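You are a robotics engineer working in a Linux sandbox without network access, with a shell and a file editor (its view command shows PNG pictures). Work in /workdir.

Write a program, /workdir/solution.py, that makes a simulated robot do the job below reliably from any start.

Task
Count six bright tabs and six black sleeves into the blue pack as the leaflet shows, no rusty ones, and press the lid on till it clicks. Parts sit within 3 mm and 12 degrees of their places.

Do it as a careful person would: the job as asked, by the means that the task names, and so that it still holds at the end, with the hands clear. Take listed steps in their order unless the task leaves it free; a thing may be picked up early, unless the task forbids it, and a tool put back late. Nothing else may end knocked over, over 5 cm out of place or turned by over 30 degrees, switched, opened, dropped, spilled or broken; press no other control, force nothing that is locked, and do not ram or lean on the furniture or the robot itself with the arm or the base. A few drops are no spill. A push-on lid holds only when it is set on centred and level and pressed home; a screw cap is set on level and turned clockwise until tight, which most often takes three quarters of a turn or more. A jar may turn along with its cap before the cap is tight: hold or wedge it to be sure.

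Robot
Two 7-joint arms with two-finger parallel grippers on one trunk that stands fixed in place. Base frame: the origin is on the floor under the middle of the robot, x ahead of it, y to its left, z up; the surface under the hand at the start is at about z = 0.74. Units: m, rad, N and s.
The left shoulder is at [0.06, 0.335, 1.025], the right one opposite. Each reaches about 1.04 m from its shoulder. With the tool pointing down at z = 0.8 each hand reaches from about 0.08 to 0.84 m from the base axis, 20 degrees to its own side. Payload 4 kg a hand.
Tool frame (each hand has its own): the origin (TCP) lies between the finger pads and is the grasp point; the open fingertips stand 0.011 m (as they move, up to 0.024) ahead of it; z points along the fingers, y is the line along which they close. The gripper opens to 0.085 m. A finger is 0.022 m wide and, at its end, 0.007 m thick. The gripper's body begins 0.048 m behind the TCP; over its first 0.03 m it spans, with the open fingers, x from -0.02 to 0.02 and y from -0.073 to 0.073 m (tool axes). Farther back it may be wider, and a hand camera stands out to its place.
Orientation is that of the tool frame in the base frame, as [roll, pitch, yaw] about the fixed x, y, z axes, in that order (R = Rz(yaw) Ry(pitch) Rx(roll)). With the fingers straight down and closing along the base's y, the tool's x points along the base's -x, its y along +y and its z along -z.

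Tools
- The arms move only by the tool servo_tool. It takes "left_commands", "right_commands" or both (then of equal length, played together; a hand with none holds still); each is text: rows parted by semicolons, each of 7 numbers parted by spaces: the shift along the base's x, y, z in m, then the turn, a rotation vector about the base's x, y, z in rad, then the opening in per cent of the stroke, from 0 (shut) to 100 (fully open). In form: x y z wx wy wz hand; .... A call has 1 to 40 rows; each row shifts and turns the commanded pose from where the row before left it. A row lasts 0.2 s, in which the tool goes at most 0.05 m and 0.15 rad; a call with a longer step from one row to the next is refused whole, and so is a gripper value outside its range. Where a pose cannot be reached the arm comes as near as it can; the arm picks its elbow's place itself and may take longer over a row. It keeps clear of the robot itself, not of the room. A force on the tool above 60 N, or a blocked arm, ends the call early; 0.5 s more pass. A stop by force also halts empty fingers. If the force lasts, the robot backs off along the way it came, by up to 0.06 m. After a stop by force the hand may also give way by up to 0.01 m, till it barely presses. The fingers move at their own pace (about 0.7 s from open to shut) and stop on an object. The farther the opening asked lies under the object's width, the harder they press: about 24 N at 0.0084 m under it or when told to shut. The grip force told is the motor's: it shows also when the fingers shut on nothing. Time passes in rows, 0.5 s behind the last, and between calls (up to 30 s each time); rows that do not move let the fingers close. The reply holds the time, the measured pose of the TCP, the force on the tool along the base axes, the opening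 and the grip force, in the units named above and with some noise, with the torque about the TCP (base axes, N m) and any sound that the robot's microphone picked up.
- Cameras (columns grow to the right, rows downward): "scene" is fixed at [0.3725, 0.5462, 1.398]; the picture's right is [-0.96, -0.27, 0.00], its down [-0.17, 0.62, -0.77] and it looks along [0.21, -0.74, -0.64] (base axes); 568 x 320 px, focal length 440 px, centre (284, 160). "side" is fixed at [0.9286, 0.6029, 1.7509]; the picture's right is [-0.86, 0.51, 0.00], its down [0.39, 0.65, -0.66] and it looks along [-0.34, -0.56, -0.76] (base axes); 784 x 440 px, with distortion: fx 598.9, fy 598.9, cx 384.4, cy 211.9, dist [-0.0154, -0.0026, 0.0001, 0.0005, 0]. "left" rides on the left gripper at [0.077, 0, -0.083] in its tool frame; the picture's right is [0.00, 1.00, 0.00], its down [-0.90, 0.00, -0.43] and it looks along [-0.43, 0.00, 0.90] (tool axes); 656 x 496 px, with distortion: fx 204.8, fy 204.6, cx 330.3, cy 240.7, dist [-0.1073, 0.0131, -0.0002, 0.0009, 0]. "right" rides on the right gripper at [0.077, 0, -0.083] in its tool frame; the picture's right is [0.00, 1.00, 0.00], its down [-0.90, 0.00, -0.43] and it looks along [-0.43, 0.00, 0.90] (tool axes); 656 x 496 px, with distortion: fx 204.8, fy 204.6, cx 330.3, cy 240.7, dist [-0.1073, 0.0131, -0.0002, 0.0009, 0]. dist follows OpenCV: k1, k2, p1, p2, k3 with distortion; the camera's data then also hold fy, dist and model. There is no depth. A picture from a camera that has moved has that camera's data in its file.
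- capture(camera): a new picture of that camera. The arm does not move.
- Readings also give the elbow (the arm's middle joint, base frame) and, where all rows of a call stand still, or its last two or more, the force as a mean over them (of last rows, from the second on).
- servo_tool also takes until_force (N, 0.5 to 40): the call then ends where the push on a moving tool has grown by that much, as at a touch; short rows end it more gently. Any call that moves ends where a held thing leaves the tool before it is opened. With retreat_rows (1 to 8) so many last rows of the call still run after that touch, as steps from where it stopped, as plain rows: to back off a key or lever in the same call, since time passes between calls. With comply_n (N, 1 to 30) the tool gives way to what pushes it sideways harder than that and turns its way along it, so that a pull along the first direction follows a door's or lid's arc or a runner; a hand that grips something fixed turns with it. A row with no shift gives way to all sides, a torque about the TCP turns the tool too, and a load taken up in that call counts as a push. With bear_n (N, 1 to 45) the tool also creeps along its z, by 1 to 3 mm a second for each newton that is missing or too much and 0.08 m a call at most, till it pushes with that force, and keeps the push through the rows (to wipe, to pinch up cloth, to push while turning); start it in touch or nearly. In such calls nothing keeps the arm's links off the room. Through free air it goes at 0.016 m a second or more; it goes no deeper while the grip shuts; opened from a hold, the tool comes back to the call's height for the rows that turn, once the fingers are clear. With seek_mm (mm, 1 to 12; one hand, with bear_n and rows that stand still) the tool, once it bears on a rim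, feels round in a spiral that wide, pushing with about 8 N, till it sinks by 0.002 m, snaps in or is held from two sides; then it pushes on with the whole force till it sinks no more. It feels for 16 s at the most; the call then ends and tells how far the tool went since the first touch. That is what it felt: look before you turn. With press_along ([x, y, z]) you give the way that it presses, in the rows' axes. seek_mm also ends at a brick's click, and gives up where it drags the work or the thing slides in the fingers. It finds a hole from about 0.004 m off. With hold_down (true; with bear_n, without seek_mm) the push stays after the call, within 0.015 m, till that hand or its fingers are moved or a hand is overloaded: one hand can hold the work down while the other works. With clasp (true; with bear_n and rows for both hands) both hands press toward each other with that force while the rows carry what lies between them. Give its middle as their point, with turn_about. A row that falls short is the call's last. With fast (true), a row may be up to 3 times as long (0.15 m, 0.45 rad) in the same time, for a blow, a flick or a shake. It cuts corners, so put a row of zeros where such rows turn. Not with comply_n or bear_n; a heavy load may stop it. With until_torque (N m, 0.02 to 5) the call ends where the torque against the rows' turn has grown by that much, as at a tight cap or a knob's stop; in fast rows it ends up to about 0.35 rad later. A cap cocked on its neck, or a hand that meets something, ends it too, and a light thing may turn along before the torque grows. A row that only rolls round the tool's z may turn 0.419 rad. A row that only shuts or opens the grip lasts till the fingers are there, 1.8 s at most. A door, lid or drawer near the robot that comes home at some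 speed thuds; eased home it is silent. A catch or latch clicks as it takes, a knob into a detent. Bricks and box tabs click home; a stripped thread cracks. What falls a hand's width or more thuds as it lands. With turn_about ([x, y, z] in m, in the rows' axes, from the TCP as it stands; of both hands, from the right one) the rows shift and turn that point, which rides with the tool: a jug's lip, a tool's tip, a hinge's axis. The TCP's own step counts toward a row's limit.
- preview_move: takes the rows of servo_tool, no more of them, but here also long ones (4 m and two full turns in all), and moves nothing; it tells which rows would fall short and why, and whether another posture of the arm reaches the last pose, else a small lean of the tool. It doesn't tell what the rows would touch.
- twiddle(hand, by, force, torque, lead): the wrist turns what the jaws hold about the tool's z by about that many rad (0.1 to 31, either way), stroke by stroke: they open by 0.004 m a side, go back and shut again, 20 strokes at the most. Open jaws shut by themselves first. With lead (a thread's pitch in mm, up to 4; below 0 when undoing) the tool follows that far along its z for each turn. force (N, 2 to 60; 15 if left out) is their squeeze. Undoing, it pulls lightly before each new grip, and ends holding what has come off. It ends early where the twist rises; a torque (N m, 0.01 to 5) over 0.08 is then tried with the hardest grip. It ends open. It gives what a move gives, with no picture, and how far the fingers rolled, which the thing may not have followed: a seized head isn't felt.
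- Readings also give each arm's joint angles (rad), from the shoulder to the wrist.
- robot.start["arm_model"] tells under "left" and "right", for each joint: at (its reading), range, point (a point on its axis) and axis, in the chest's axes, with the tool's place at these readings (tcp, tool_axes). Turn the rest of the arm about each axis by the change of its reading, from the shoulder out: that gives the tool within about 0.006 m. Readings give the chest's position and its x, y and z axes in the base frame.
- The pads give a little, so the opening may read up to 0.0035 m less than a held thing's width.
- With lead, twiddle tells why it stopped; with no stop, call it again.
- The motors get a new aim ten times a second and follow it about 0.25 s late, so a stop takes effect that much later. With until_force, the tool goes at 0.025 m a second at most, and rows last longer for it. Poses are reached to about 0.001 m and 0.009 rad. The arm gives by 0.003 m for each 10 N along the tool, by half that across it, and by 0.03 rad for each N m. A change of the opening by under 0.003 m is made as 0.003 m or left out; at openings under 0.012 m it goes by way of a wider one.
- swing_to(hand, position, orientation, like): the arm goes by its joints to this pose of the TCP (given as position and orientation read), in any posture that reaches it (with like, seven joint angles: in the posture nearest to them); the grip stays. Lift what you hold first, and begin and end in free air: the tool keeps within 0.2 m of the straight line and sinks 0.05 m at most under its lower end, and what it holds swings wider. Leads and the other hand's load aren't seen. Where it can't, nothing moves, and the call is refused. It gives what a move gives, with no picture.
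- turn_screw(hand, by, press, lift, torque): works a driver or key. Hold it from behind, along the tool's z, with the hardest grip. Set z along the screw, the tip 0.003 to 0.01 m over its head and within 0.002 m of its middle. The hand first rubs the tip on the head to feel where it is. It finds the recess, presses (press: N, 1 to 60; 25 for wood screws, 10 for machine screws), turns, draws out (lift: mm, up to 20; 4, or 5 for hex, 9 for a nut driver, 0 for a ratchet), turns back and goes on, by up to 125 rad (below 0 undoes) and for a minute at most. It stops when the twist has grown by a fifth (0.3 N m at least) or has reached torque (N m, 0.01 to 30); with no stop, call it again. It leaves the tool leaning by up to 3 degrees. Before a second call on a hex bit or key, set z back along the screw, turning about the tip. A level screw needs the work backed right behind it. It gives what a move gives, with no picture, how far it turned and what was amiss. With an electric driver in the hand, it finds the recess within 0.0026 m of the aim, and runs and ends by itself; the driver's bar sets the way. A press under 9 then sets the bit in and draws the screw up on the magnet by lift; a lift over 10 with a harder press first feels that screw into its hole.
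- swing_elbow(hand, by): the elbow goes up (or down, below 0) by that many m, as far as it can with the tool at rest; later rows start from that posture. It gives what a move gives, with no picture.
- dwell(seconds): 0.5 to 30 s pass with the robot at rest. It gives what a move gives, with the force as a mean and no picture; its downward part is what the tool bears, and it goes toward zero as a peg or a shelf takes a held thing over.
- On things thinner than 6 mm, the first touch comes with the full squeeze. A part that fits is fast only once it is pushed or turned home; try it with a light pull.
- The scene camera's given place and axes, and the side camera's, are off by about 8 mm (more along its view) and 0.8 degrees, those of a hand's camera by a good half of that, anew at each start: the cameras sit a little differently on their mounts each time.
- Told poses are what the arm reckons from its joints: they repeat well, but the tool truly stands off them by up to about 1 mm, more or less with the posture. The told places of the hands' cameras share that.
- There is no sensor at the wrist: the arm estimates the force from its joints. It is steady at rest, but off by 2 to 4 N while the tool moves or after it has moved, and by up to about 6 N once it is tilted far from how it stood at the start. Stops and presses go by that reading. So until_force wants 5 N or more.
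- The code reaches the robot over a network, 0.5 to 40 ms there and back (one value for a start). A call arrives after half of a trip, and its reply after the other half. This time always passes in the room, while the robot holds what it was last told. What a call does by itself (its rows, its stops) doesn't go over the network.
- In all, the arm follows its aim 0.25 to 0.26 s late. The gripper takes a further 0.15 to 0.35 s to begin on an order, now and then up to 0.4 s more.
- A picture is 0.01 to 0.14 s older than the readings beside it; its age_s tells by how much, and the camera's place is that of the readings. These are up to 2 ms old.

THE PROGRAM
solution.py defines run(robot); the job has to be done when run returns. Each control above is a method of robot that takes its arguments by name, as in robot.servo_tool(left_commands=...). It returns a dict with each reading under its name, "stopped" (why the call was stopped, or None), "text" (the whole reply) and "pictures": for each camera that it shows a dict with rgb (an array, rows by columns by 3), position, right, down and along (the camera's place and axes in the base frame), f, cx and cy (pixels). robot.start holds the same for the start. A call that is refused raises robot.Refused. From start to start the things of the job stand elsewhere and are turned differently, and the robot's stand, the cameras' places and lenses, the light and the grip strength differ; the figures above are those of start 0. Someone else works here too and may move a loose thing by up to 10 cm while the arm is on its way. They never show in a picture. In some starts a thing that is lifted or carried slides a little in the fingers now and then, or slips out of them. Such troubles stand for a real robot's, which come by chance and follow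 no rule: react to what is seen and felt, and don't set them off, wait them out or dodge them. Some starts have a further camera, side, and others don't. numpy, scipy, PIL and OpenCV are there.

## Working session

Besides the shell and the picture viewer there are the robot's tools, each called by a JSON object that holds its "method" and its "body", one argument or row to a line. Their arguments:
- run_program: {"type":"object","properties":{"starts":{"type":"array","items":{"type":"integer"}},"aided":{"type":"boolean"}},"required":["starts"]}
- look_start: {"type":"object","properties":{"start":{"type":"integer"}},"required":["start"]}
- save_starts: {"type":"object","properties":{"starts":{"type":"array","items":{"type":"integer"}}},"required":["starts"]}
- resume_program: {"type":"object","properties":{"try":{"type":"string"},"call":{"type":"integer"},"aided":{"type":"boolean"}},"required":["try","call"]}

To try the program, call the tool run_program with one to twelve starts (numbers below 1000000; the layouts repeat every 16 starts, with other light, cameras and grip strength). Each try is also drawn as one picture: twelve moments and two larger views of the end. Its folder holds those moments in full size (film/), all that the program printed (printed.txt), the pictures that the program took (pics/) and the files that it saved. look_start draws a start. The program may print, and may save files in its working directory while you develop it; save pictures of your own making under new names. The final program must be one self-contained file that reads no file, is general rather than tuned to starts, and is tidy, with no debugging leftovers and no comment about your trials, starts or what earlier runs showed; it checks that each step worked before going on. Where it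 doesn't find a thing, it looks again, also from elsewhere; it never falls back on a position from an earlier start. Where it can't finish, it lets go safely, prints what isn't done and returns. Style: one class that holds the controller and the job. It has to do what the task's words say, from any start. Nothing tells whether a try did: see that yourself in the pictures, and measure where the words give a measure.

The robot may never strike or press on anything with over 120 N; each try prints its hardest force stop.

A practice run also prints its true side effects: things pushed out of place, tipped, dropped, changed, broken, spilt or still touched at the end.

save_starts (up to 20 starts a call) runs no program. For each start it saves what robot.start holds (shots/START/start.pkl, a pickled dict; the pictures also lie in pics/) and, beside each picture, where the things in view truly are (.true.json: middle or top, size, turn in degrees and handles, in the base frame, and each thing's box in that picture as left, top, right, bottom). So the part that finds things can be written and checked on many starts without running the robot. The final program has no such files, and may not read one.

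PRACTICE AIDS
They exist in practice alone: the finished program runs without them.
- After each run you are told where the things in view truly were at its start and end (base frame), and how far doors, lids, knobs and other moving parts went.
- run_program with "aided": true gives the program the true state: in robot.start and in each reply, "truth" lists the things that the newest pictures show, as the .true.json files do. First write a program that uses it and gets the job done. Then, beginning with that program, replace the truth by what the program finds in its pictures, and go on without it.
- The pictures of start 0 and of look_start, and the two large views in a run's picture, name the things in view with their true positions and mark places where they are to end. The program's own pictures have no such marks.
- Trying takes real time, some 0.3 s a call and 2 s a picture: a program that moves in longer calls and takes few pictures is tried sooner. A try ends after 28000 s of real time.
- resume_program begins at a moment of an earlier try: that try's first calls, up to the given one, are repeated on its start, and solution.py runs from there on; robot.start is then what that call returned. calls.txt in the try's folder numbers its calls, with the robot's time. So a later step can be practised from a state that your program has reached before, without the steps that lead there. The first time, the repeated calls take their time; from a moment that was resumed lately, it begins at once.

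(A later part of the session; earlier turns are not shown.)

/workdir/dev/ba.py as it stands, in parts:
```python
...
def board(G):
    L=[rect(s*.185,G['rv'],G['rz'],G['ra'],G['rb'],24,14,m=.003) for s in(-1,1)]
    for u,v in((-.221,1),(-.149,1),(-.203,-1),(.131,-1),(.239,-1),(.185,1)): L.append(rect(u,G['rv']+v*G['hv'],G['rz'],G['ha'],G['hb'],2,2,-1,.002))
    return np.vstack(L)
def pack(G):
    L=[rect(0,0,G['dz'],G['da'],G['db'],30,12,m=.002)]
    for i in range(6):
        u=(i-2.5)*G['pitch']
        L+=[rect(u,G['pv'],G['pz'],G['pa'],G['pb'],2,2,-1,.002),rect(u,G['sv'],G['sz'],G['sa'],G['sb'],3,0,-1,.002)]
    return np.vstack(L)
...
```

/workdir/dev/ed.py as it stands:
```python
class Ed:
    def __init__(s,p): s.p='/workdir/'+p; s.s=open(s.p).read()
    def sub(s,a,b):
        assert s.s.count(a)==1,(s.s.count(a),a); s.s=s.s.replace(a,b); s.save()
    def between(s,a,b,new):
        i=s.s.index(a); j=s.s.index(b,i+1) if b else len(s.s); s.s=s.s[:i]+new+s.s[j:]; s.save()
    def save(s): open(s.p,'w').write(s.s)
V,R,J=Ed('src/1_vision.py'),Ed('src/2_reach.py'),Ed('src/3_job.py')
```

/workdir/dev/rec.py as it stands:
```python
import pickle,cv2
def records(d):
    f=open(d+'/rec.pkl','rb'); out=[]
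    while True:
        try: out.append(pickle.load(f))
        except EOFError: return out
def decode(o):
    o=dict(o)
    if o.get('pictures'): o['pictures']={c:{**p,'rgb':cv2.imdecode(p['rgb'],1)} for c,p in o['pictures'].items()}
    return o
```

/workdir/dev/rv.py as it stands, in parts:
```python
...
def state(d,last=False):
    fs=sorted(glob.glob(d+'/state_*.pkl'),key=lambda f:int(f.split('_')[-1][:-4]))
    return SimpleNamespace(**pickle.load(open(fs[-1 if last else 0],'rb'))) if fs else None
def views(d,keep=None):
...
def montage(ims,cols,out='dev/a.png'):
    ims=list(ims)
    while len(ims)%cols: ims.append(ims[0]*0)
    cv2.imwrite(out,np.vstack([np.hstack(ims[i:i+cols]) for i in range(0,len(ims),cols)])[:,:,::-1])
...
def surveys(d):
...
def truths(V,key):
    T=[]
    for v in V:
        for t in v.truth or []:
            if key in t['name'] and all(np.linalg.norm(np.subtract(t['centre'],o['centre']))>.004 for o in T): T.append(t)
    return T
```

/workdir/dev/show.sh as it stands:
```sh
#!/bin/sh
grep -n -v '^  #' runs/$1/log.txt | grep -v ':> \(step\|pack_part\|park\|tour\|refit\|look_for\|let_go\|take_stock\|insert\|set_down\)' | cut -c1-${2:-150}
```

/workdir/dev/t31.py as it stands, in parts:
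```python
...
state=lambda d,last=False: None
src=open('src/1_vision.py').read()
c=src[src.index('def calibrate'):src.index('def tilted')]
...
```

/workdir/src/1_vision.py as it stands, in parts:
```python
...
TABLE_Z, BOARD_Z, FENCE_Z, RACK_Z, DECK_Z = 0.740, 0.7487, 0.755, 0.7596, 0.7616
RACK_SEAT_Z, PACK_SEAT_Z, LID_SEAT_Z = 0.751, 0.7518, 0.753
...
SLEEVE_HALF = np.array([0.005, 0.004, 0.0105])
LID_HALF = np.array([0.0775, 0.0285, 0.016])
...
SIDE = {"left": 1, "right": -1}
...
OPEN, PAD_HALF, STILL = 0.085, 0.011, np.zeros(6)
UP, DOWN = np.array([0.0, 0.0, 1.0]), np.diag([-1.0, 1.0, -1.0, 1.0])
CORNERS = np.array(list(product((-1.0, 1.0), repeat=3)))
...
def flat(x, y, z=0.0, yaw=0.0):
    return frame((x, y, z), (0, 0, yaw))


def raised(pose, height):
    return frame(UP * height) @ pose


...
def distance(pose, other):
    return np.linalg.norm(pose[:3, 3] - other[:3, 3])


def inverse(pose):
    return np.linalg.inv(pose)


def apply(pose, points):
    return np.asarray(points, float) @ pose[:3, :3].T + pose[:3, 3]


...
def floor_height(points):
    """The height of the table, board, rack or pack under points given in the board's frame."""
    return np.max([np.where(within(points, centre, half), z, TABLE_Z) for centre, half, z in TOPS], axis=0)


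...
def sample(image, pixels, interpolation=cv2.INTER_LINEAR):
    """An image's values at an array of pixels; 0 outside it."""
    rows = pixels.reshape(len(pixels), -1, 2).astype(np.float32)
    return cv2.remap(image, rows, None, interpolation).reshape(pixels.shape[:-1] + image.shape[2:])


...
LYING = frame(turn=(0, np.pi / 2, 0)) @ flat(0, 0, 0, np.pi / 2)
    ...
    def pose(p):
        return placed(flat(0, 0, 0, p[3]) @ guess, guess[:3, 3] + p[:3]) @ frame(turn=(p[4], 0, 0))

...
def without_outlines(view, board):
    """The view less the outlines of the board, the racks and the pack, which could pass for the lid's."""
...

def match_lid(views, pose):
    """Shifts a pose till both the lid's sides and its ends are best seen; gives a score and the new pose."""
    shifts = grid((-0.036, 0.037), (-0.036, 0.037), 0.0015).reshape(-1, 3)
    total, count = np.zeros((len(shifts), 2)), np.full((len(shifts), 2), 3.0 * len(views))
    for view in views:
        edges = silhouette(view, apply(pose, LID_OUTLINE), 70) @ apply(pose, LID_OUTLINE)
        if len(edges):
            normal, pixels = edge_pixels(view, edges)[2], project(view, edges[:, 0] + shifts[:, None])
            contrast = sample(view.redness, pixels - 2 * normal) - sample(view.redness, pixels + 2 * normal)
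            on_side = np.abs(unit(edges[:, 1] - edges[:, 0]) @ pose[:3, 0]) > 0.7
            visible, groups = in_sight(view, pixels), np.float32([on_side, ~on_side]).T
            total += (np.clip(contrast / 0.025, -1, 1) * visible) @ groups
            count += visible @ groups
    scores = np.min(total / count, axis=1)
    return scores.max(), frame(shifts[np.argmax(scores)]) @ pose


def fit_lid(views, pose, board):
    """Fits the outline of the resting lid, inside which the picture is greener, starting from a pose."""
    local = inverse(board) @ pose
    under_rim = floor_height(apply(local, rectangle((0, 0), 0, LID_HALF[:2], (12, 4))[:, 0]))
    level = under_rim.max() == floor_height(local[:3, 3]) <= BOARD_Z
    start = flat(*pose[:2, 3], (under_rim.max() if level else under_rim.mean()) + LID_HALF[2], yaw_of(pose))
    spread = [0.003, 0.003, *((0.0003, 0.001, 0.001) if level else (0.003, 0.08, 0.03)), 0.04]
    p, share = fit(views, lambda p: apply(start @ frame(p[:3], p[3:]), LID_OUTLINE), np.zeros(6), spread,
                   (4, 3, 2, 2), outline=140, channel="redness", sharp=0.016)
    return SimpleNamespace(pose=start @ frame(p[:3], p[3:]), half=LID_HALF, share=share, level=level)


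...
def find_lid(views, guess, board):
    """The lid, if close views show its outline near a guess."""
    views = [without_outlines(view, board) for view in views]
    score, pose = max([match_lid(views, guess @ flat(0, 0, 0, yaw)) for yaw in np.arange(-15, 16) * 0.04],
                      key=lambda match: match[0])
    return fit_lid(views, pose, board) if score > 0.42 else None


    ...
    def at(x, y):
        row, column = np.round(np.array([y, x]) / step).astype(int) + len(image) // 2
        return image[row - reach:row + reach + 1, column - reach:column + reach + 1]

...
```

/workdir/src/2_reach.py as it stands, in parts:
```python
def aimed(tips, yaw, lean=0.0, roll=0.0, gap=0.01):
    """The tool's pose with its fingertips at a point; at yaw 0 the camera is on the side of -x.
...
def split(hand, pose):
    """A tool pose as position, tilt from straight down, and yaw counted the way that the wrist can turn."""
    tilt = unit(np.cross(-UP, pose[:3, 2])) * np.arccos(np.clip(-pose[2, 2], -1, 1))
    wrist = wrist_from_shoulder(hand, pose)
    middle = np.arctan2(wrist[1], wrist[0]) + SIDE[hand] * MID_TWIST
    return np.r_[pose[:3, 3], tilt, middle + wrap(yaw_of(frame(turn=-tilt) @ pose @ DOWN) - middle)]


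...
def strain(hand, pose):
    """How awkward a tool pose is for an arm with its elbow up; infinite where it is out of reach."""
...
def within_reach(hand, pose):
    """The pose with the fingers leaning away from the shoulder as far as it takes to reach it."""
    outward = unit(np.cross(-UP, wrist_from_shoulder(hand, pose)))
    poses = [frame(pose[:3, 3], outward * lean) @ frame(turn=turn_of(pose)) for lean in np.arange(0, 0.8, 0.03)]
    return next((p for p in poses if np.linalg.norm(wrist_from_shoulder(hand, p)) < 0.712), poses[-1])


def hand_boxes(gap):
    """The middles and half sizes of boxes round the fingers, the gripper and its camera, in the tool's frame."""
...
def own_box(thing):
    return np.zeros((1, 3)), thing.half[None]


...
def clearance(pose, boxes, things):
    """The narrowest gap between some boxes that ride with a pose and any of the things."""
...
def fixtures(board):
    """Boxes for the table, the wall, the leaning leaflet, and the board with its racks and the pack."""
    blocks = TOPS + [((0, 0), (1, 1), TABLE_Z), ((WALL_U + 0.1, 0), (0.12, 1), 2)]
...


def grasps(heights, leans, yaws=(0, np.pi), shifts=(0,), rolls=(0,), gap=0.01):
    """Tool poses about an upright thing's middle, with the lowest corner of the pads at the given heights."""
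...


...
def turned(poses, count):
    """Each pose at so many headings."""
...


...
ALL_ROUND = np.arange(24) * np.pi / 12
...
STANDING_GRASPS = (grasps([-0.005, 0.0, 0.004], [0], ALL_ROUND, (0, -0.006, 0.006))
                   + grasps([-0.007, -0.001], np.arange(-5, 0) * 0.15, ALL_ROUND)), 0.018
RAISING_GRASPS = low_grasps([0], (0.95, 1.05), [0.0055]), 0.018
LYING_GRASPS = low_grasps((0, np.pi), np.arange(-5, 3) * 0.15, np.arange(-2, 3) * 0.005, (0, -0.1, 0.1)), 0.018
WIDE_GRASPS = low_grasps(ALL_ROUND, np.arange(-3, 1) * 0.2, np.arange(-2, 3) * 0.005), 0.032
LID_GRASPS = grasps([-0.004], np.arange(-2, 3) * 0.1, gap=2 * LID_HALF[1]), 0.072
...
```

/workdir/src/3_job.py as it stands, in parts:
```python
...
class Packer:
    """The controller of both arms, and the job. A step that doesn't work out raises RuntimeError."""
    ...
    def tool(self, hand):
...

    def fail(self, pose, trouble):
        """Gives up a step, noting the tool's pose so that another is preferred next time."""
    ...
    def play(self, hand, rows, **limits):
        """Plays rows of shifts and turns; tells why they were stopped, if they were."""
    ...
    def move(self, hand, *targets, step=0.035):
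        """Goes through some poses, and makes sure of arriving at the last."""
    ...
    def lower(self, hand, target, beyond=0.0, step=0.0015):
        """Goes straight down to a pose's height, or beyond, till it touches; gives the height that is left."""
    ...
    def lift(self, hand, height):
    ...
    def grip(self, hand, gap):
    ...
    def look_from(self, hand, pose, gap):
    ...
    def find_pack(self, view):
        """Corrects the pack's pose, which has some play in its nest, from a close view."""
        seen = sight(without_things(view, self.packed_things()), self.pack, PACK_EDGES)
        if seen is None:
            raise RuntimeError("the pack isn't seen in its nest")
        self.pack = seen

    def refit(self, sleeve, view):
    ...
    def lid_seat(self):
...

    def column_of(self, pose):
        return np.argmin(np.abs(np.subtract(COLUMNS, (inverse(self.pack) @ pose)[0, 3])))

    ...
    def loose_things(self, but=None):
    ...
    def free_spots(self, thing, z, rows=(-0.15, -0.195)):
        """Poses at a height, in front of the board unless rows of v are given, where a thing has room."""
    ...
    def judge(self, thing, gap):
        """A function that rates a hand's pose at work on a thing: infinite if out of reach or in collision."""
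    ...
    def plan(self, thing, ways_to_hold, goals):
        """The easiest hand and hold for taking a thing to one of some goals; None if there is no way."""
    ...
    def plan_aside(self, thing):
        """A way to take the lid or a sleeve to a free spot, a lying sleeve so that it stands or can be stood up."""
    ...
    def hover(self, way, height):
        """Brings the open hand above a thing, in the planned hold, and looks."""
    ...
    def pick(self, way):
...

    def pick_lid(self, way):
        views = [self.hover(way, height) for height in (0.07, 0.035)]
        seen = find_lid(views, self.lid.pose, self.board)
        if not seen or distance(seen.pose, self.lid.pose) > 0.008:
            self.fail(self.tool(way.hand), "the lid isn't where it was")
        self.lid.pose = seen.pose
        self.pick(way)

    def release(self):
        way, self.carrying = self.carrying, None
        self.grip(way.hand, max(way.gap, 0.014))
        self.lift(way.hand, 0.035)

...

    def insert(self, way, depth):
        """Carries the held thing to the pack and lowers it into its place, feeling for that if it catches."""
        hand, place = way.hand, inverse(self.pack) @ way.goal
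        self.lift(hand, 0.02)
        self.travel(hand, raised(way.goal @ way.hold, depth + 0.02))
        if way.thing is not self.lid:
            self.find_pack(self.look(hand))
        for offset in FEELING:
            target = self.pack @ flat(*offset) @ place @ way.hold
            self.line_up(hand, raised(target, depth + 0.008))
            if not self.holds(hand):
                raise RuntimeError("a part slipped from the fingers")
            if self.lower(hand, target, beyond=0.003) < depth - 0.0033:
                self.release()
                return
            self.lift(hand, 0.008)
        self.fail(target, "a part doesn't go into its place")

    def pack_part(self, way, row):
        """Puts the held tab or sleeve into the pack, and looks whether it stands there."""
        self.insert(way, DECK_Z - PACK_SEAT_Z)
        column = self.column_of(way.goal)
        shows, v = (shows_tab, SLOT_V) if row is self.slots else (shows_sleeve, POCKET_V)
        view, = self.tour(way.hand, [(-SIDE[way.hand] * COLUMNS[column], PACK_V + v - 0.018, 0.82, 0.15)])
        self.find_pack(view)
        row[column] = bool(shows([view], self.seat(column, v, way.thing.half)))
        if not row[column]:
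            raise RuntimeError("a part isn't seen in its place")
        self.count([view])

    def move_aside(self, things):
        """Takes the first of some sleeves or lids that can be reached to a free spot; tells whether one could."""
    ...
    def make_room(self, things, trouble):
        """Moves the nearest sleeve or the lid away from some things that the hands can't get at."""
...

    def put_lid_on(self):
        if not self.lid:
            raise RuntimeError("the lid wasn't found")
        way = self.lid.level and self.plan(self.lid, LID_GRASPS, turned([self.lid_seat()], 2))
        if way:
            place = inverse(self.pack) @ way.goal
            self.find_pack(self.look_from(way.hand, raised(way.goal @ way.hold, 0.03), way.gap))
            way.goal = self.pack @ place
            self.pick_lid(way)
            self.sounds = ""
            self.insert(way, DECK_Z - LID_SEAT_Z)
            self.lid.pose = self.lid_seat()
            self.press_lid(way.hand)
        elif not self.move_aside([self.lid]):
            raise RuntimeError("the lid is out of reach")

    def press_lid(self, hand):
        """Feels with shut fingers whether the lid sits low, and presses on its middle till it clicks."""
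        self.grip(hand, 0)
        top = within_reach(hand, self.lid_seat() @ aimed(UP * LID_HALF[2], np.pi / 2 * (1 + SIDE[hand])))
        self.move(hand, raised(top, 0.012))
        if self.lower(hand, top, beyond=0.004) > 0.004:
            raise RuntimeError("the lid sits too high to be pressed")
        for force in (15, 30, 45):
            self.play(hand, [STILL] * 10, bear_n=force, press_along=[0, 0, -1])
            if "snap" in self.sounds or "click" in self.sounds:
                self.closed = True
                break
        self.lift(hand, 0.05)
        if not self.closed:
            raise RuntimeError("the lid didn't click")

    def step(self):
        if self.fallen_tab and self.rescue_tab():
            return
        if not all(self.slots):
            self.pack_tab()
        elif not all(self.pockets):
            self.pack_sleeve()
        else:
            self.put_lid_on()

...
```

```bash
cd /workdir && sh dev/show.sh 020_start54 400 | sed 's/\(= stock [a-zA-Z]* [01]*\).* lid/\1 lid/' | grep -i 'lid' | cut -c1-130 | sed -n '1,16p;48,60p'; grep -m1 -A14 '^> press_lid' runs/020_start54/log.txt | cut -c1-190; echo; sh dev/show.sh 020_start57 400 | grep -m2 stock
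```

```text
52:= stock bRbbbbRb 000000000000 lid (-67.5,99.0,764.7,y6 s0.81) fallen None
451:> pick_lid right cost2.5 lean5/5 (-67.5,99.0,764.7,y6 s0.81)
464:= lid (-68.4,99.9,765.1,y7 s0.81) (-69.0,98.4,765,y6,t0)
475:> pick_lid right cost0.2 lean0/0 (-200.0,-220.0,756.0,y0 s0.81)
480:!! step the lid isn't where it was
525:= stock RR 111111111111 lid (-200.2,-221.4,755.8,y-0 s0.68) fallen None
529:> pick_lid left cost1.3 lean0/0 (-200.2,-221.4,755.8,y-0 s0.68)
540:= lid (-200.7,-221.3,756.5,y-1 s0.68) (-200.4,-220.9,756,y-1,t0)
549:> press_lid left
559:!! step the lid didn't click
607:= stock RR 111111111111 lid (-0.7,-29.1,769.2,y0 s0.84) fallen None
609:> pick_lid right cost0.6 lean2/0 (-0.7,-29.1,769.2,y0 s0.84)
614:!! step the lid isn't where it was
667:= stock RR 111111111111 lid (-0.6,-28.3,768.0,y0 s0.84) fallen None
669:> pick_lid right cost1.3 lean0/0 (-0.6,-28.3,768.0,y0 s0.84)
674:!! step the lid isn't where it was
1283:> pick_lid right cost3.7 lean7/9 (0.5,-28.5,768.3,y0 s0.87)
1288:!! step the lid isn't where it was
1336:= stock RR 111111111111 lid (-0.5,-29.1,769.0,y-0 s0.81) fallen None
1338:> pick_lid left cost3.5 lean14/14 (-0.5,-29.1,769.0,y-0 s0.81)
1345:!! step the lid isn't where it was
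1393:= stock RR 111111111111 lid (-0.8,-28.9,768.9,y-0 s0.84) fallen None
1395:> pick_lid right cost3.9 lean28/28 (-0.8,-28.9,768.9,y-0 s0.84)
1408:= lid (-3.1,-28.1,770.4,y1 s0.84) (-0.4,-28.8,769,y0,t0)
1419:> pick_lid right cost3.3 lean11/11 (0.0,-220.0,756.0,y0 s0.84)
1429:= lid (2.1,-220.4,756.2,y-0 s0.84) (3.0,-220.9,756,y-1,t0)
1438:> press_lid right
> press_lid left
  #361 servo l t=579.2 [0.614, -0.117, 0.8226] F [-1.05, -0.79, -0.77] gap 0.0 14.1   
  #362 servo l t=580.1 [0.6135, -0.118, 0.8228] F [-0.5, -0.1, -0.9] gap 0.0 14.7   
  #363 servo l t=582.9 [0.6139, -0.1179, 0.8112] F [-1.0, -0.1, 1.6] gap 0.0 10.7 {'until_force': 6} stopped in row 11 (left hand): FORCE 
= left 0.5
  #364 servo l t=585.4 [0.6136, -0.1183, 0.8105] F [-5.23, 3.11, 12.96] gap 0.0 9.9 {'bear_n': 15, 'press_along': [0, 0, -1]}  
  #365 servo l t=588.0 [0.6129, -0.1186, 0.8095] F [-11.03, 6.59, 27.68] gap 0.0 10.1 {'bear_n': 30, 'press_along': [0, 0, -1]}  
  #366 servo l t=590.5 [0.6126, -0.1195, 0.809] F [-18.21, 11.16, 42.74] gap 0.0 9.9 {'bear_n': 45, 'press_along': [0, 0, -1]}  
  #367 servo l t=593.0 [0.6137, -0.1176, 0.8246] F [0.2, -0.7, -1.1] gap 0.0 14.5   
  #368 servo l t=594.9 [0.612, -0.1195, 0.8584] F [-2.0, -1.9, -1.1] gap 0.0 14.1   
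!! step the lid didn't click
> let_go
> park left
  #369 servo l t=598.5 [0.4006, 0.2701, 0.9998] F [-1.0, -0.5, -1.3] gap 0.0 14.8   
> take_stock

52:= stock bRbbbbRb 000000000000 (-185.9,43.0,759.2,y81 s1.00) (55.5,-168.6,750.5,y88 s1.00) (124.1,58.1,759.2,y128 s1.00) (-42.0,-92.9,759.2,y13 s1.00) (100.1,-44.8,759.2,y132 s0.99) (-3.2,-121.2,744.0,y-101 L1.00 s0.97) lid (-31.0,60.8,765.0,y12 s0.98) fallen None
421:= stock RR 111111011111 (-186.0,42.9,759.2,y81 s0.77) lid (-31.1,60.8,764.9,y12 s0.94) fallen None
```

```bash
cd /workdir && for d in runs/020_start* runs/017_start{36,39,44}; do echo $d $(grep 'bear_n' $d/log.txt | sed 's/.*servo \(.\) t=[0-9.]* \[[^,]*, [^,]*, \([0-9.]*\)\] F \(\[[^]]*\]\).*-1\]}/\1 \2 \3/' | tr -d '\n'); done | cut -c6-260; python3 - <<'E'
exec(open('dev/rv.py').read())
d='runs/020_start64'; last=None
for n,(name,kw,o) in enumerate(records(d)):
    T=[(round(t['centre'][1],3),t['yaw']%180) for t in o.get('truth') or [] if 'sleeve' in t['name'] and abs(t['centre'][1]+.068)<.004 and abs(t['centre'][2]-.762)<.002]
    if T and T!=last: print(n,T,end='; '); last=T
E
```

```text
020_start49 l 0.8086 [-3.37, 2.76, 13.26] l 0.8073 [-9.79, 6.23, 27.81] {'heard': 'snap'}
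020_start50 r 0.8081 [-2.55, -1.27, 13.73] r 0.807 [-7.83, -4.68, 28.22] {'heard': 'snap'}
020_start51
020_start53 r 0.8073 [-1.54, -4.87, 12.77] {'heard': 'snap'}
020_start54 l 0.8105 [-5.23, 3.11, 12.96] l 0.8095 [-11.03, 6.59, 27.68] l 0.809 [-18.21, 11.16, 42.74] r 0.8084 [-4.81, -1.8, 13.89] r 0.8071 [-10.07, -3.56, 27.92] {'heard': 'snap'}
020_start56 l 0.808 [-5.01, 1.34, 12.95] l 0.8067 [-9.99, 4.17, 27.42] {'heard': 'snap'}
020_start57
020_start58 r 0.8086 [-3.19, -0.52, 13.36] r 0.8073 [-7.7, -3.29, 28.19] {'heard': 'snap'}
020_start61 r 0.8084 [-0.55, -1.16, 13.67] r 0.807 [-6.05, -4.41, 27.91] {'heard': 'snap'}
020_start62 r 0.8077 [-2.01, -2.6, 13.59] {'heard': 'snap'}
020_start63 r 0.8077 [-2.49, -0.89, 13.02] {'heard': 'snap'}
020_start64 r 0.8062 [-5.18, -1.78, 13.46] {'heard': 'snap'}
017_start36 r 0.8085 [-3.74, -0.79, 13.07] r 0.807 [-9.46, -3.55, 27.79] {'heard': 'snap'}
017_start39 r 0.8082 [-2.66, -2.34, 13.06] r 0.8071 [-8.34, -4.98, 27.74] {'heard': 'snap'}
017_start44 l 0.8082 [-5.66, 4.34, 13.18] l 0.8073 [-12.08, 8.02, 27.88] {'heard': 'snap'}
156 [(-0.067, 86.0)]; 157 [(-0.068, 86.0)]; 175 [(-0.067, 86.0)]; 200 [(-0.066, 86.0)]; 201 [(-0.067, 86.0)]; 288 [(-0.067, 99.0)]; 
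```

```bash
cd /workdir && for s in 64 54; do grep -m1 -B12 -A5 '^> press_lid' runs/020_start$s/log.txt | cut -c1-150; echo; done; for d in runs/020_start*; do grep -B6 -A6 '^> press_lid' $d/log.txt | grep FORCE | sed 's/.*, \([0-9.]*\)\] F.*/\1/' | tr '\n' ' '; echo -n '| '; done
```

```text
  #283 servo r t=472.7 [0.715, -0.1541, 0.7815] F [0.7, 0.0, -2.6] gap 0.0724 0.0 {'until_force': 6}  
= left 0.4
  #284 servo r t=474.8 [0.715, -0.154, 0.7822] F [1.06, -0.57, -0.88] gap 0.0537 23.2   
= lid (67.5,81.8,765.3,y-18 s0.90) (67.3,81.3,765,y-19,t0)
> insert right cost0.7 lean0/0 (67.5,81.8,765.3,y-18 s0.90)
  #285 servo r t=476.3 [0.715, -0.1545, 0.8017] F [1.5, -0.2, -3.4] gap 0.0537 23.0   
  #286 servo r t=478.2 [0.6074, -0.0797, 0.814] F [0.5, 0.5, -3.4] gap 0.0561 33.2   
  #287 servo r t=479.3 [0.6076, -0.0797, 0.8014] F [1.7, -0.1, -2.7] gap 0.0568 43.3   
  #288 servo r t=482.6 [0.6076, -0.0792, 0.7862] F [0.5, 0.3, -0.9] gap 0.0568 44.2 {'until_force': 6} stopped in row 14 (right hand): FORCE 
= left 1.0
  #289 servo r t=484.1 [0.6076, -0.0792, 0.7861] F [0.63, 0.3, -1.24] gap 0.0721 0.1   
  #290 servo r t=486.0 [0.608, -0.0796, 0.8208] F [0.1, 1.6, -2.3] gap 0.0721 0.1   
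> press_lid right
  #291 servo r t=488.1 [0.608, -0.0795, 0.8209] F [0.24, 1.35, -2.41] gap 0.0 27.2   
  #292 servo r t=489.0 [0.608, -0.0794, 0.822] F [0.2, 1.0, -3.1] gap 0.0 27.9   
  #293 servo r t=491.9 [0.6077, -0.0794, 0.808] F [-1.6, 1.2, 0.1] gap 0.0 34.4 {'until_force': 6}  
= left -2.3
  #294 servo r t=494.5 [0.6082, -0.0791, 0.8062] F [-5.18, -1.78, 13.46] gap 0.0 34.0 {'bear_n': 15, 'press_along': [0, 0, -1]}  {'heard': 'snap'}

  #353 servo l t=562.4 [0.433, 0.0936, 0.7718] F [-0.3, -0.3, -0.3] gap 0.0721 0.1 {'until_force': 6}  
= left -0.5
  #354 servo l t=564.5 [0.4327, 0.0924, 0.7723] F [1.07, 0.42, -0.36] gap 0.0547 11.3   
= lid (-200.7,-221.3,756.5,y-1 s0.68) (-200.4,-220.9,756,y-1,t0)
> insert left cost1.3 lean0/0 (-200.7,-221.3,756.5,y-1 s0.68)
  #355 servo l t=566.0 [0.4335, 0.0929, 0.7917] F [-1.0, -0.4, -1.6] gap 0.0547 11.5   
  #356 servo l t=569.1 [0.6127, -0.1179, 0.815] F [-0.7, -1.2, -1.1] gap 0.0564 14.1   
  #357 servo l t=570.2 [0.6135, -0.1172, 0.8019] F [-0.7, 0.3, 0.2] gap 0.0568 20.2   
  #358 servo l t=573.8 [0.6134, -0.1175, 0.7879] F [0.5, -0.9, -0.6] gap 0.0568 19.9 {'until_force': 6} stopped in row 14 (left hand): FORCE 
= left 2.3
  #359 servo l t=575.3 [0.6134, -0.1175, 0.7879] F [0.92, -1.08, -1.05] gap 0.0721 0.0   
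  #360 servo l t=577.3 [0.6141, -0.117, 0.8228] F [-1.1, -0.9, -0.8] gap 0.0724 0.0   
> press_lid left
  #361 servo l t=579.2 [0.614, -0.117, 0.8226] F [-1.05, -0.79, -0.77] gap 0.0 14.1   
  #362 servo l t=580.1 [0.6135, -0.118, 0.8228] F [-0.5, -0.1, -0.9] gap 0.0 14.7   
  #363 servo l t=582.9 [0.6139, -0.1179, 0.8112] F [-1.0, -0.1, 1.6] gap 0.0 10.7 {'until_force': 6} stopped in row 11 (left hand): FORCE 
= left 0.5
  #364 servo l t=585.4 [0.6136, -0.1183, 0.8105] F [-5.23, 3.11, 12.96] gap 0.0 9.9 {'bear_n': 15, 'press_along': [0, 0, -1]}  

0.8091 | 0.7883 0.8088 | | 0.7864 | 0.7879 0.8112 0.7897 | 0.7887 0.8087 | | 0.7856 | 0.7877 | 0.7869 | 0.8093 | 0.7862 | 
```

```bash
cd /workdir && python3 - <<'E'
exec(open('dev/rv.py').read())
for d,a,b in (('runs/020_start54',356,369),('runs/020_start64',285,296),('runs/020_start50',276,288)):
    R=records(d); print(d, 'pack z', state(d,True).pack[2,3])
    for n in range(a,b):
        o=R[n][2]; print(n,[(t['name'][:5],*t['centre'],t['yaw'],t['tilt'],t['foot_top_z']) for t in o.get('truth') or [] if t['name'] in('clear pack lid','blue pack')], o.get('heard',''))
E
```

```text
runs/020_start54 pack z 0.0009328038398987641
356 [('clear', 0.613, -0.119, 0.799, -93.0, 0, [0.783, 0.816]), ('blue ', 0.613, -0.118, 0.755, -93.0, 0, [0.749, 0.762])] 
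357 [('clear', 0.614, -0.118, 0.786, -93.0, 1, [0.77, 0.803]), ('blue ', 0.613, -0.118, 0.755, -93.0, 0, [0.749, 0.762])] 
358 [('clear', 0.614, -0.118, 0.772, -93.0, 0, [0.756, 0.789]), ('blue ', 0.613, -0.118, 0.755, -93.0, 0, [0.749, 0.762])] 
359 [('clear', 0.613, -0.118, 0.771, -93.0, 2, [0.754, 0.788]), ('blue ', 0.613, -0.118, 0.755, -93.0, 0, [0.749, 0.762])] 
360 [('clear', 0.613, -0.118, 0.771, -93.0, 2, [0.754, 0.788]), ('blue ', 0.613, -0.118, 0.755, -93.0, 0, [0.749, 0.762])] 
361 [('clear', 0.613, -0.118, 0.771, -93.0, 2, [0.754, 0.788]), ('blue ', 0.613, -0.118, 0.755, -93.0, 0, [0.749, 0.762])] 
362 [('clear', 0.613, -0.118, 0.771, -93.0, 2, [0.754, 0.788]), ('blue ', 0.613, -0.118, 0.755, -93.0, 0, [0.749, 0.762])] 
363 [('clear', 0.613, -0.118, 0.771, -93.0, 2, [0.754, 0.788]), ('blue ', 0.613, -0.118, 0.755, -93.0, 0, [0.749, 0.762])] 
364 [('clear', 0.613, -0.118, 0.771, -93.0, 2, [0.754, 0.788]), ('blue ', 0.613, -0.118, 0.756, -93.0, 1, [0.749, 0.763])] 
365 [('clear', 0.613, -0.119, 0.77, -93.0, 4, [0.752, 0.788]), ('blue ', 0.613, -0.118, 0.756, -93.0, 1, [0.749, 0.763])] 
366 [('clear', 0.613, -0.119, 0.77, -93.0, 5, [0.752, 0.788]), ('blue ', 0.614, -0.119, 0.756, -93.0, 1, [0.749, 0.763])] 
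367 [('clear', 0.613, -0.119, 0.769, -93.0, 0, [0.753, 0.785]), ('blue ', 0.613, -0.119, 0.755, -93.0, 0, [0.749, 0.762])] 
368 [('clear', 0.613, -0.119, 0.769, -93.0, 0, [0.753, 0.785]), ('blue ', 0.613, -0.119, 0.755, -93.0, 0, [0.749, 0.762])] 
runs/020_start64 pack z 0.00044804598924336024
285 [('clear', 0.714, -0.155, 0.784, -112.0, 0, [0.768, 0.8]), ('blue ', 0.608, -0.079, 0.755, -94.0, 0, [0.749, 0.762])] 
286 [('clear', 0.607, -0.08, 0.797, -94.0, 0, [0.781, 0.813]), ('blue ', 0.608, -0.079, 0.755, -94.0, 0, [0.749, 0.762])] 
287 [('clear', 0.607, -0.08, 0.785, -94.0, 0, [0.768, 0.801]), ('blue ', 0.608, -0.079, 0.755, -94.0, 0, [0.749, 0.762])] 
288 [('clear', 0.608, -0.08, 0.769, -94.0, 0, [0.753, 0.785]), ('blue ', 0.607, -0.08, 0.755, -94.0, 0, [0.749, 0.762])] 
289 [('clear', 0.608, -0.08, 0.769, -94.0, 0, [0.753, 0.785]), ('blue ', 0.607, -0.08, 0.755, -94.0, 0, [0.749, 0.762])] 
290 [('clear', 0.608, -0.08, 0.769, -94.0, 0, [0.753, 0.785]), ('blue ', 0.607, -0.08, 0.755, -94.0, 0, [0.749, 0.762])] 
291 [('clear', 0.608, -0.08, 0.769, -94.0, 0, [0.753, 0.785]), ('blue ', 0.607, -0.08, 0.755, -94.0, 0, [0.749, 0.762])] 
292 [('clear', 0.608, -0.08, 0.769, -94.0, 0, [0.753, 0.785]), ('blue ', 0.607, -0.08, 0.755, -94.0, 0, [0.749, 0.762])] 
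293 [('clear', 0.608, -0.08, 0.769, -94.0, 0, [0.753, 0.785]), ('blue ', 0.607, -0.08, 0.755, -94.0, 0, [0.749, 0.762])] 
294 [('clear', 0.608, -0.08, 0.768, -93.0, 0, [0.752, 0.784]), ('blue ', 0.608, -0.08, 0.755, -94.0, 0, [0.749, 0.762])] snap
295 [('clear', 0.608, -0.08, 0.768, -93.0, 0, [0.752, 0.784]), ('blue ', 0.608, -0.08, 0.755, -93.0, 0, [0.749, 0.762])] 
runs/020_start50 pack z 0.00029450249998027396
276 [('clear', 0.575, -0.045, 0.798, 90.0, 0, [0.781, 0.814]), ('blue ', 0.575, -0.045, 0.755, -90.0, 0, [0.749, 0.762])] 
277 [('clear', 0.574, -0.045, 0.786, 90.0, 0, [0.769, 0.802]), ('blue ', 0.575, -0.045, 0.755, -90.0, 0, [0.749, 0.762])] 
278 [('clear', 0.574, -0.045, 0.772, 90.0, 1, [0.756, 0.789]), ('blue ', 0.575, -0.045, 0.755, -90.0, 0, [0.749, 0.762])] 
279 [('clear', 0.574, -0.045, 0.769, 90.0, 0, [0.753, 0.785]), ('blue ', 0.575, -0.045, 0.755, -90.0, 0, [0.749, 0.762])] 
280 [('clear', 0.574, -0.045, 0.769, 90.0, 0, [0.753, 0.785]), ('blue ', 0.575, -0.045, 0.755, -90.0, 0, [0.749, 0.762])] 
281 [('clear', 0.574, -0.045, 0.769, 90.0, 0, [0.753, 0.785]), ('blue ', 0.575, -0.045, 0.755, -90.0, 0, [0.749, 0.762])] 
282 [('clear', 0.574, -0.045, 0.769, 90.0, 0, [0.753, 0.785]), ('blue ', 0.575, -0.045, 0.755, -90.0, 0, [0.749, 0.762])] 
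283 [('clear', 0.574, -0.044, 0.769, 90.0, 0, [0.753, 0.785]), ('blue ', 0.575, -0.045, 0.755, -90.0, 0, [0.749, 0.762])] 
284 [('clear', 0.575, -0.044, 0.769, 90.0, 0, [0.753, 0.785]), ('blue ', 0.575, -0.044, 0.755, -90.0, 0, [0.749, 0.762])] 
285 [('clear', 0.575, -0.044, 0.768, 90.0, 0, [0.752, 0.784]), ('blue ', 0.575, -0.044, 0.755, -90.0, 0, [0.749, 0.762])] snap
286 [('clear', 0.575, -0.044, 0.768, 90.0, 0, [0.752, 0.784]), ('blue ', 0.575, -0.044, 0.755, -90.0, 0, [0.749, 0.762])] 
287 [('clear', 0.575, -0.044, 0.768, 90.0, 0, [0.752, 0.784]), ('blue ', 0.575, -0.044, 0.755, -90.0, 0, [0.749, 0.762])] 
```

```bash
cd /workdir && sh dev/show.sh 020_start57 130 | grep -B8 -A4 -m1 '!!'; cat > dev/t35.py <<'E'
exec(open('dev/rv.py').read())
d='runs/020_start57'; ns,st=surveys(d)[1]
c=Packer.__new__(Packer); vars(c).update(vars(st)); s=c.sleeves[0]
print(s.pose[:3,3], len(c.free_spots(s,.75)))
holds,gap=STANDING_GRASPS; boxes=hand_boxes(gap)
for h in SIDE:
    r=np.array([(strain(h,s.pose@x),clearance(s.pose@x,boxes,fixtures(c.board))*1000,clearance(s.pose@x,boxes,c.loose_things(s))*1000,np.arccos(-x[2,2])) for x in holds])
    ok=r[:,0]<np.inf; print(h,ok.sum(),(ok&(r[:,1]>.5)).sum(),(ok&(r[:,1]>.5)&(r[:,2]>1.5)).sum(),np.unique(r[ok,3].round(2)))
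print(c.plan_aside(s))
E
python3 dev/t35.py
```

```text
345:> look_down_on (-200.0,-195.0,750.5,y30 s0.97) right
351:= refit (-199.4,-194.4,750.5,y154 s1.00) (-200.1,-193.7,750,y154,t0)
355:= refit (-199.7,-194.3,750.5,y163 s1.00) (-200.1,-193.7,750,y154,t0)
356:> pick right cost2.0 lean0/0 (-199.7,-194.3,750.5,y154 s0.97)
360:= left -0.2
369:= left -0.3
375:= packed (-34.8,-45.1,762,y180,t0)
377:> make_room no sleeve was found within reach
378:!! step no sleeve was found within reach
421:= stock RR 111111011111 (-186.0,42.9,759.2,y81 s0.77) lid (-31.1,60.8,764.9,y12 s0.94) fallen None
423:> look_down_on (-186.0,42.9,759.2,y81 s0.77) left
425:> make_room no sleeve was found within reach
426:!! step no sleeve was found within reach
[0.75 0.05 0.76] 13
left 77 0 0 [0.15 0.3  0.45 0.6  0.75]
right 52 0 0 [0.3  0.45 0.6  0.75]
None
```

```bash
cd /workdir && cat > dev/t36.py <<'E'
# lid scores at the pick hovers and at the close looks of the surveys
exec(open('dev/rv.py').read())
ims=[]
for d in sorted(glob.glob(sys.argv[1])):
    L=open(d+'/log.txt').read().split('\n'); G=[]; on=0
    for l in L:
        if l.startswith('> pick_lid'): on=2; G.append([])
        elif on and ' capture ' in l: G[-1].append(int(l.split()[0][1:])); on-=1
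    G=G[:4]; V=views(d,sum(G,[])); st=state(d,True)
    for g in G:
        vs=[V[n] for n in g]; t=truths(vs,'lid')[0]; T=flat(*t['centre'],np.radians(t['yaw']))
        w=[without_outlines(v,st.board) for v in vs]
        score,pose=max([match_lid(w,T@flat(0,0,0,y)) for y in (-.04,0,.04)],key=lambda m:m[0]); f=fit_lid(w,pose,st.board)
        print(d[-7:],g,vs[0].hand,apply(inverse(st.board),t['centre'])*1000,'score %.2f share %.2f'%(score,f.share),(inverse(T)@f.pose)[:3,3]*1000)
        if score<.45 and len(ims)<6:
            for v in w: im=v.rgb.copy(); im[v.free<.5]//=2; ims.append(im[120:420,130:530])
montage(ims,2)
E
python3 dev/t36.py 'runs/020*'
```

```text
start49 [275, 277] left [-28.24  78.39 765.  ] score 0.78 share 0.97 [ 0.87 -0.53 -0.22]
start50 [269, 271] right [-41.11  68.26 765.  ] score 0.75 share 0.94 [ 0.4  -0.22  0.43]
start53 [271, 273] left [ -0.98  63.24 765.  ] score 0.81 share 0.99 [ 0.88 -0.71  0.79]
start53 [287, 289] right [ 150.56 -220.77  756.  ] score 0.48 share 0.59 [ 1.13 -0.75  0.68]
start54 [290, 292] right [-69.06  99.37 765.  ] score 0.76 share 0.85 [0.69 0.41 0.06]
start54 [307, 309] right [-200.32 -221.94  756.  ] score 0.40 share 0.53 [0.09 0.82 0.11]
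start54 [348, 350] left [-200.32 -221.94  756.  ] score 0.58 share 0.63 [-0.35  0.64  0.56]
start54 [408, 410] right [ -0.38 -28.8  769.  ] score 0.37 share 0.49 [-33.77  20.41  -0.26]
start56 [294, 296] right [ -0.57  62.62 765.  ] score 0.79 share 1.00 [ 0.52 -0.62  0.51]
start56 [308, 310] right [-150.6  -220.89  756.  ] score 0.39 share 0.57 [-0.3  -0.46  0.51]
start56 [349, 351] left [-150.6  -220.89  756.  ] score 0.58 share 0.56 [ 0.98 -0.26  0.29]
start58 [265, 267] right [ 98.35  92.61 765.  ] score 0.76 share 0.80 [ 0.47 -0.66  0.4 ]
start58 [282, 284] right [-150.66 -221.34  756.  ] score 0.47 share 0.58 [ 0.51 -0.64  0.45]
start61 [311, 313] right [106.92  94.46 765.  ] score 0.75 share 0.91 [-0.55  0.77  0.47]
start61 [325, 327] right [-150.3  -175.12  756.  ] score 0.43 share 0.69 [-0.68  0.59  1.09]
start62 [278, 280] right [ -79.07 -101.34  765.  ] score 0.75 share 0.71 [ 0.29 -0.18  0.03]
start63 [313, 315] right [118.29  90.8  765.  ] score 0.75 share 0.82 [-1.12 -0.08  0.2 ]
start64 [276, 278] right [ 67.23  82.32 765.  ] score 0.79 share 0.91 [ 0.45 -0.35  0.37]
```

View /workdir/dev/a.png

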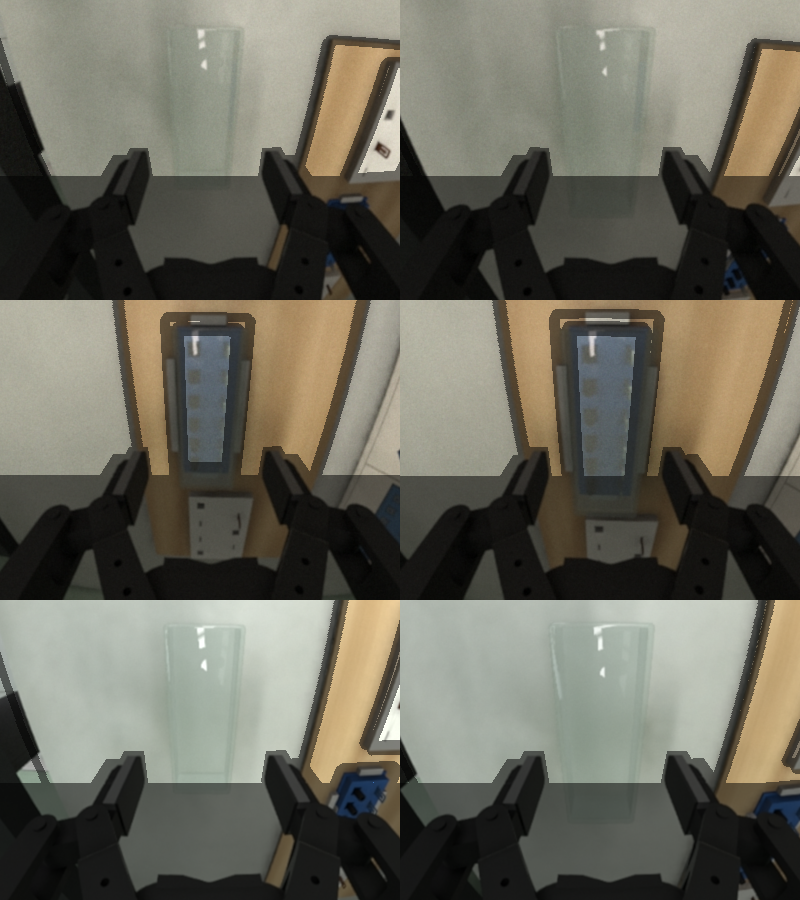

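```bash
cd /workdir && cat > dev/t37.py <<'E'
# true and false lid scores for several sampling widths
exec(open('dev/rv.py').read())
src=open('src/1_vision.py').read(); code=src[src.index('def match_lid'):src.index('def fit_lid')]
cases=[]
for d in ['runs/017_start43','runs/016_start43','runs/019_start48','runs/020_start53','runs/020_start54','runs/020_start56','runs/020_start58','runs/020_start61']:
    L=open(d+'/log.txt').read().split('\n'); G=[]; on=0
    for l in L:
        if l.startswith(('> pick_lid','> look_for_lid')): on=2; G.append([l[2:6]])
        elif l.startswith('= stock'): on=0
        elif on and ' capture ' in l: G[-1].append(int(l.split()[0][1:])); on-=1
    G=[g for g in G if len(g)==3][:5]; V=views(d,sum([g[1:] for g in G],[])); st=state(d,True); kinds=set()
    for g in G:
        vs=[V[n] for n in g[1:]]; t=truths(vs,'lid')
        if not t or t[0]['centre'][2]>.76 or (g[0],vs[0].hand) in kinds: continue
        kinds.add((g[0],vs[0].hand)); t=t[0]
        cases.append((d[-2:]+g[0],[without_outlines(v,st.board) for v in vs],flat(*t['centre'],np.radians(t['yaw']))))
print([c[0] for c in cases])
for a,b,k in ((2,2,.025),(2,4,.025),(3,5,.025),(3,5,.018)):
    exec(code.replace('pixels - 2 * normal',f'pixels - {a} * normal').replace('pixels + 2 * normal',f'pixels + {b} * normal').replace('0.025',str(k)))
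    R=[]
    for name,w,T in cases:
        s,p=max([match_lid(w,T@flat(0,0,0,y)) for y in (-.04,0,.04)],key=lambda m:m[0])
        f=max(match_lid(w,T@flat(x,y,0,t))[0] for x,y,t in [(0,0,.5),(0,0,1),(0,0,1.57),(0,0,-.6),(0,.09,0),(0,-.09,0),(.06,0,0),(-.06,0,0),(0,.05,0),(0,-.05,0)])
        R.append((s,f,distance(p,T)*1000))
    print(a,b,k); print(np.array(R).T)
E
python3 dev/t37.py
```

```text
['43look', '43pick', '43look', '48look', '53pick', '54pick', '54look', '54pick', '56pick', '56look', '56pick', '58pick', '61pick']
2 2 0.025
[[0.53 0.61 0.52 0.64 0.48 0.4  0.69 0.58 0.39 0.63 0.58 0.47 0.43]
 [0.2  0.2  0.22 0.15 0.17 0.2  0.13 0.2  0.16 0.11 0.2  0.17 0.19]
 [1.5  0.   1.5  1.5  1.5  0.   0.   1.5  1.5  1.5  1.5  1.5  2.12]]
2 4 0.025
[[0.68 0.68 0.67 0.76 0.61 0.53 0.7  0.68 0.51 0.73 0.72 0.59 0.55]
 [0.28 0.26 0.28 0.17 0.21 0.23 0.17 0.25 0.2  0.14 0.24 0.2  0.21]
 [1.5  1.5  2.12 1.5  1.5  0.   0.   1.5  0.   2.12 2.12 3.35 0.  ]]
3 5 0.025
[[0.76 0.74 0.74 0.81 0.67 0.61 0.78 0.75 0.61 0.79 0.77 0.63 0.64]
 [0.4  0.32 0.38 0.2  0.26 0.25 0.2  0.29 0.24 0.16 0.28 0.22 0.24]
 [1.5  1.5  2.12 2.12 1.5  0.   1.5  2.12 0.   1.5  2.12 2.12 1.5 ]]
3 5 0.018
[[0.83 0.8  0.82 0.86 0.74 0.68 0.84 0.81 0.69 0.84 0.79 0.73 0.69]
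 [0.49 0.39 0.47 0.25 0.34 0.28 0.24 0.34 0.28 0.19 0.31 0.28 0.27]
 [1.5  1.5  1.5  2.12 0.   0.   1.5  2.12 1.5  1.5  2.12 3.35 0.  ]]
```

```bash
cd /workdir && cat > /tmp/e.py <<'E'
exec(open('/workdir/dev/ed.py').read())
V.sub("sample(view.redness, pixels - 2 * normal) - sample(view.redness, pixels + 2 * normal)","sample(view.redness, pixels - 3 * normal) - sample(view.redness, pixels + 4 * normal)")
J.sub('''        self.pack = seen
''','''        self.pack = raised(seen, -seen[2, 3])
''')
J.sub('''    def insert(self, way, depth):
        """Carries the held thing to the pack and lowers it into its place, feeling for that if it catches."""
''','''    def insert(self, way, depth, beyond):
        """Carries the held thing to the pack and lowers it into its place, feeling for that if it catches."""
''')
J.sub("self.lower(hand, target, beyond=0.003) < depth","self.lower(hand, target, beyond) < depth")
J.sub("self.insert(way, DECK_Z - PACK_SEAT_Z)","self.insert(way, DECK_Z - PACK_SEAT_Z, beyond=0.003)")
J.between("    def pick_lid(self, way):","    def release(self):",'''    def pick_lid(self, way):
        if not self.lid_is_on():
            seen = find_lid([self.hover(way, height) for height in (0.07, 0.035)], self.lid.pose, self.board)
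            if not seen or distance(seen.pose, self.lid.pose) > 0.008:
                self.fail(self.tool(way.hand), "the lid isn't where it was")
            self.lid.pose = seen.pose
        self.pick(way)

''')
J.sub('''    def column_of(self''','''    def lid_is_on(self):
        return distance(self.lid.pose, self.lid_seat()) < 0.005

    def column_of(self''')
J.between("    def put_lid_on(self):","    def step(self):",'''    def put_lid_on(self):
        """Sets the lid on and presses it home; takes it to a free spot first if it is awkward to get at."""
        if not self.lid:
            raise RuntimeError("the lid wasn't found")
        if self.lid_is_on():
            self.lid.pose, self.lid.level = self.lid_seat(), True
        way = self.lid.level and self.plan(self.lid, LID_GRASPS, turned([self.lid_seat()], 2))
        if way:
            place = inverse(self.pack) @ way.goal
            if not self.lid_is_on():
                self.find_pack(self.look_from(way.hand, raised(way.goal @ way.hold, 0.03), way.gap))
            way.goal = self.pack @ place
            self.pick_lid(way)
            self.sounds = ""
            self.insert(way, DECK_Z - LID_SEAT_Z, beyond=-0.003)
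            self.lid.pose = self.lid_seat()
            self.press_lid(way.hand)
        elif not self.move_aside([self.lid]):
            self.make_room([self.lid], "the lid is out of reach")

    def press_lid(self, hand):
        """Presses on the lid's middle with shut fingers till it clicks; if it doesn't, eases it off the nest's rim."""
        self.grip(hand, 0)
        top = within_reach(hand, self.lid_seat() @ aimed(UP * LID_HALF[2], np.pi / 2 * (1 + SIDE[hand])))
        for nudge in (0, -0.001, 0.001):
            self.move(hand, raised(top, 0.012))
            if self.lower(hand, top, beyond=0.004) > 0.005:
                raise RuntimeError("the lid sits too high to be pressed")
            if nudge:
                self.play(hand, [np.r_[nudge * self.pack[:3, 1], 0, 0, 0]] * 3, bear_n=5, press_along=[0, 0, -1])
            for force in (15, 30, 45):
                self.play(hand, [STILL] * 10, bear_n=force, press_along=[0, 0, -1])
                self.closed = "snap" in self.sounds or "click" in self.sounds
                if self.closed:
                    break
            self.lift(hand, 0.03)
            if self.closed:
                return
        raise RuntimeError("the lid didn't click")

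''')
R.sub('''grasps([-0.007, -0.001], np.arange(-5, 0) * 0.15, ALL_ROUND)), 0.018''','''grasps([-0.007, -0.001, 0.003], np.arange(-5, 0) * 0.15, ALL_ROUND)), 0.018''')
E
python3 /tmp/e.py
cat > dev/t38.py <<'E'
# coverage: can a standing / lying sleeve at (u,v) be fetched? digits = failing headings of 6
exec(open('dev/rv.py').read())
for d in sys.argv[2:]:
    st=state(d,True); c=Packer.__new__(Packer); vars(c).update(vars(st)); c.failed=[]; c.lid=None; c.pockets=[False]*6
    print(d,c.board[:2,3]); holdsets=[STANDING_GRASPS] if sys.argv[1]=='s' else [LYING_GRASPS,WIDE_GRASPS]
    for v in np.arange(.145,-.25,-.026):
        line=''
        for u in np.arange(-.40,.41,.031):
            z=floor_height(np.array([u,v,0])+.005*CORNERS)
            if z.max()>z.min(): line+=' '; continue
            bad=0
            for yaw in ([0] if sys.argv[1]=='s' else np.arange(4)*np.pi/4):
                s=SimpleNamespace(pose=c.board@flat(u,v,z[0]+.0105) if sys.argv[1]=='s' else c.board@flat(u,v,z[0]+.004,yaw)@LYING,half=SLEEVE_HALF); c.sleeves=[s]
                if clearance(s.pose,own_box(s),fixtures(c.board)+c.loose_things(s))<-.001: continue
                def ok():
                    for holds,gap in holdsets:
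                        e=c.judge(s,gap)
                        if any(e(h,s.pose@x)<np.inf for x in holds for h in SIDE): return True
                bad+=not ok()
            line+=str(bad) if bad else '.'
        print('%5.0f'%(v*1000),line)
E
python3 dev/t38.py s runs/020_start57 runs/017_start44 > /tmp/a; python3 dev/t38.py l runs/020_start57 runs/017_start44 > /tmp/b; paste /tmp/a /tmp/b
```

```text
runs/020_start57 [ 0.69 -0.13]	runs/020_start57 [ 0.69 -0.13]
  145 ...........................	  145 ...........................
  119 ...........................	  119 ...........................
   93 ...........................	   93 ....1......................
   67 ...........................	   67 ....1......................
   41 ...........................	   41 ...........................
   15 ..................... .....	   15 ..................... .....
  -11 .......... .......... .....	  -11 .......... .......... .....
  -37 .......... .......... .....	  -37 .......... .......... .....
  -63 ........... ... ...........	  -63 ........... ... ...........
  -89 ...........................	  -89 ...........................
 -115 .....                 .....	 -115 .....                 .....
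 -141 ...........................	 -141 ...........................
 -167 ...........................	 -167 ...........................
 -193 ...........................	 -193 ...........................
 -219 ...........................	 -219 ...........................
 -245 ...........................	 -245 ...........................
runs/017_start44 [0.72 0.01]	runs/017_start44 [0.72 0.01]
  145 ...........................	  145 ...........................
  119 ...........................	  119 ...........................
   93 ...........................	   93 ....1......................
   67 ...........................	   67 ...........................
   41 ...........................	   41 ...........................
   15 ..................... .....	   15 ..................... .....
  -11 .......... .......... .....	  -11 .......... .......... .....
  -37 .......... .......... .....	  -37 .......... .......... .....
  -63 ........... ... ...........	  -63 ........... ... ...........
  -89 ...........................	  -89 ...........................
 -115 .....                 .....	 -115 .....                 .....
 -141 ...........................	 -141 ...........................
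 -167 ...........................	 -167 ...........................
 -193 ...........................	 -193 ...........................
 -219 ...........................	 -219 ...........................
 -245 ...........................	 -245 ...........................
```

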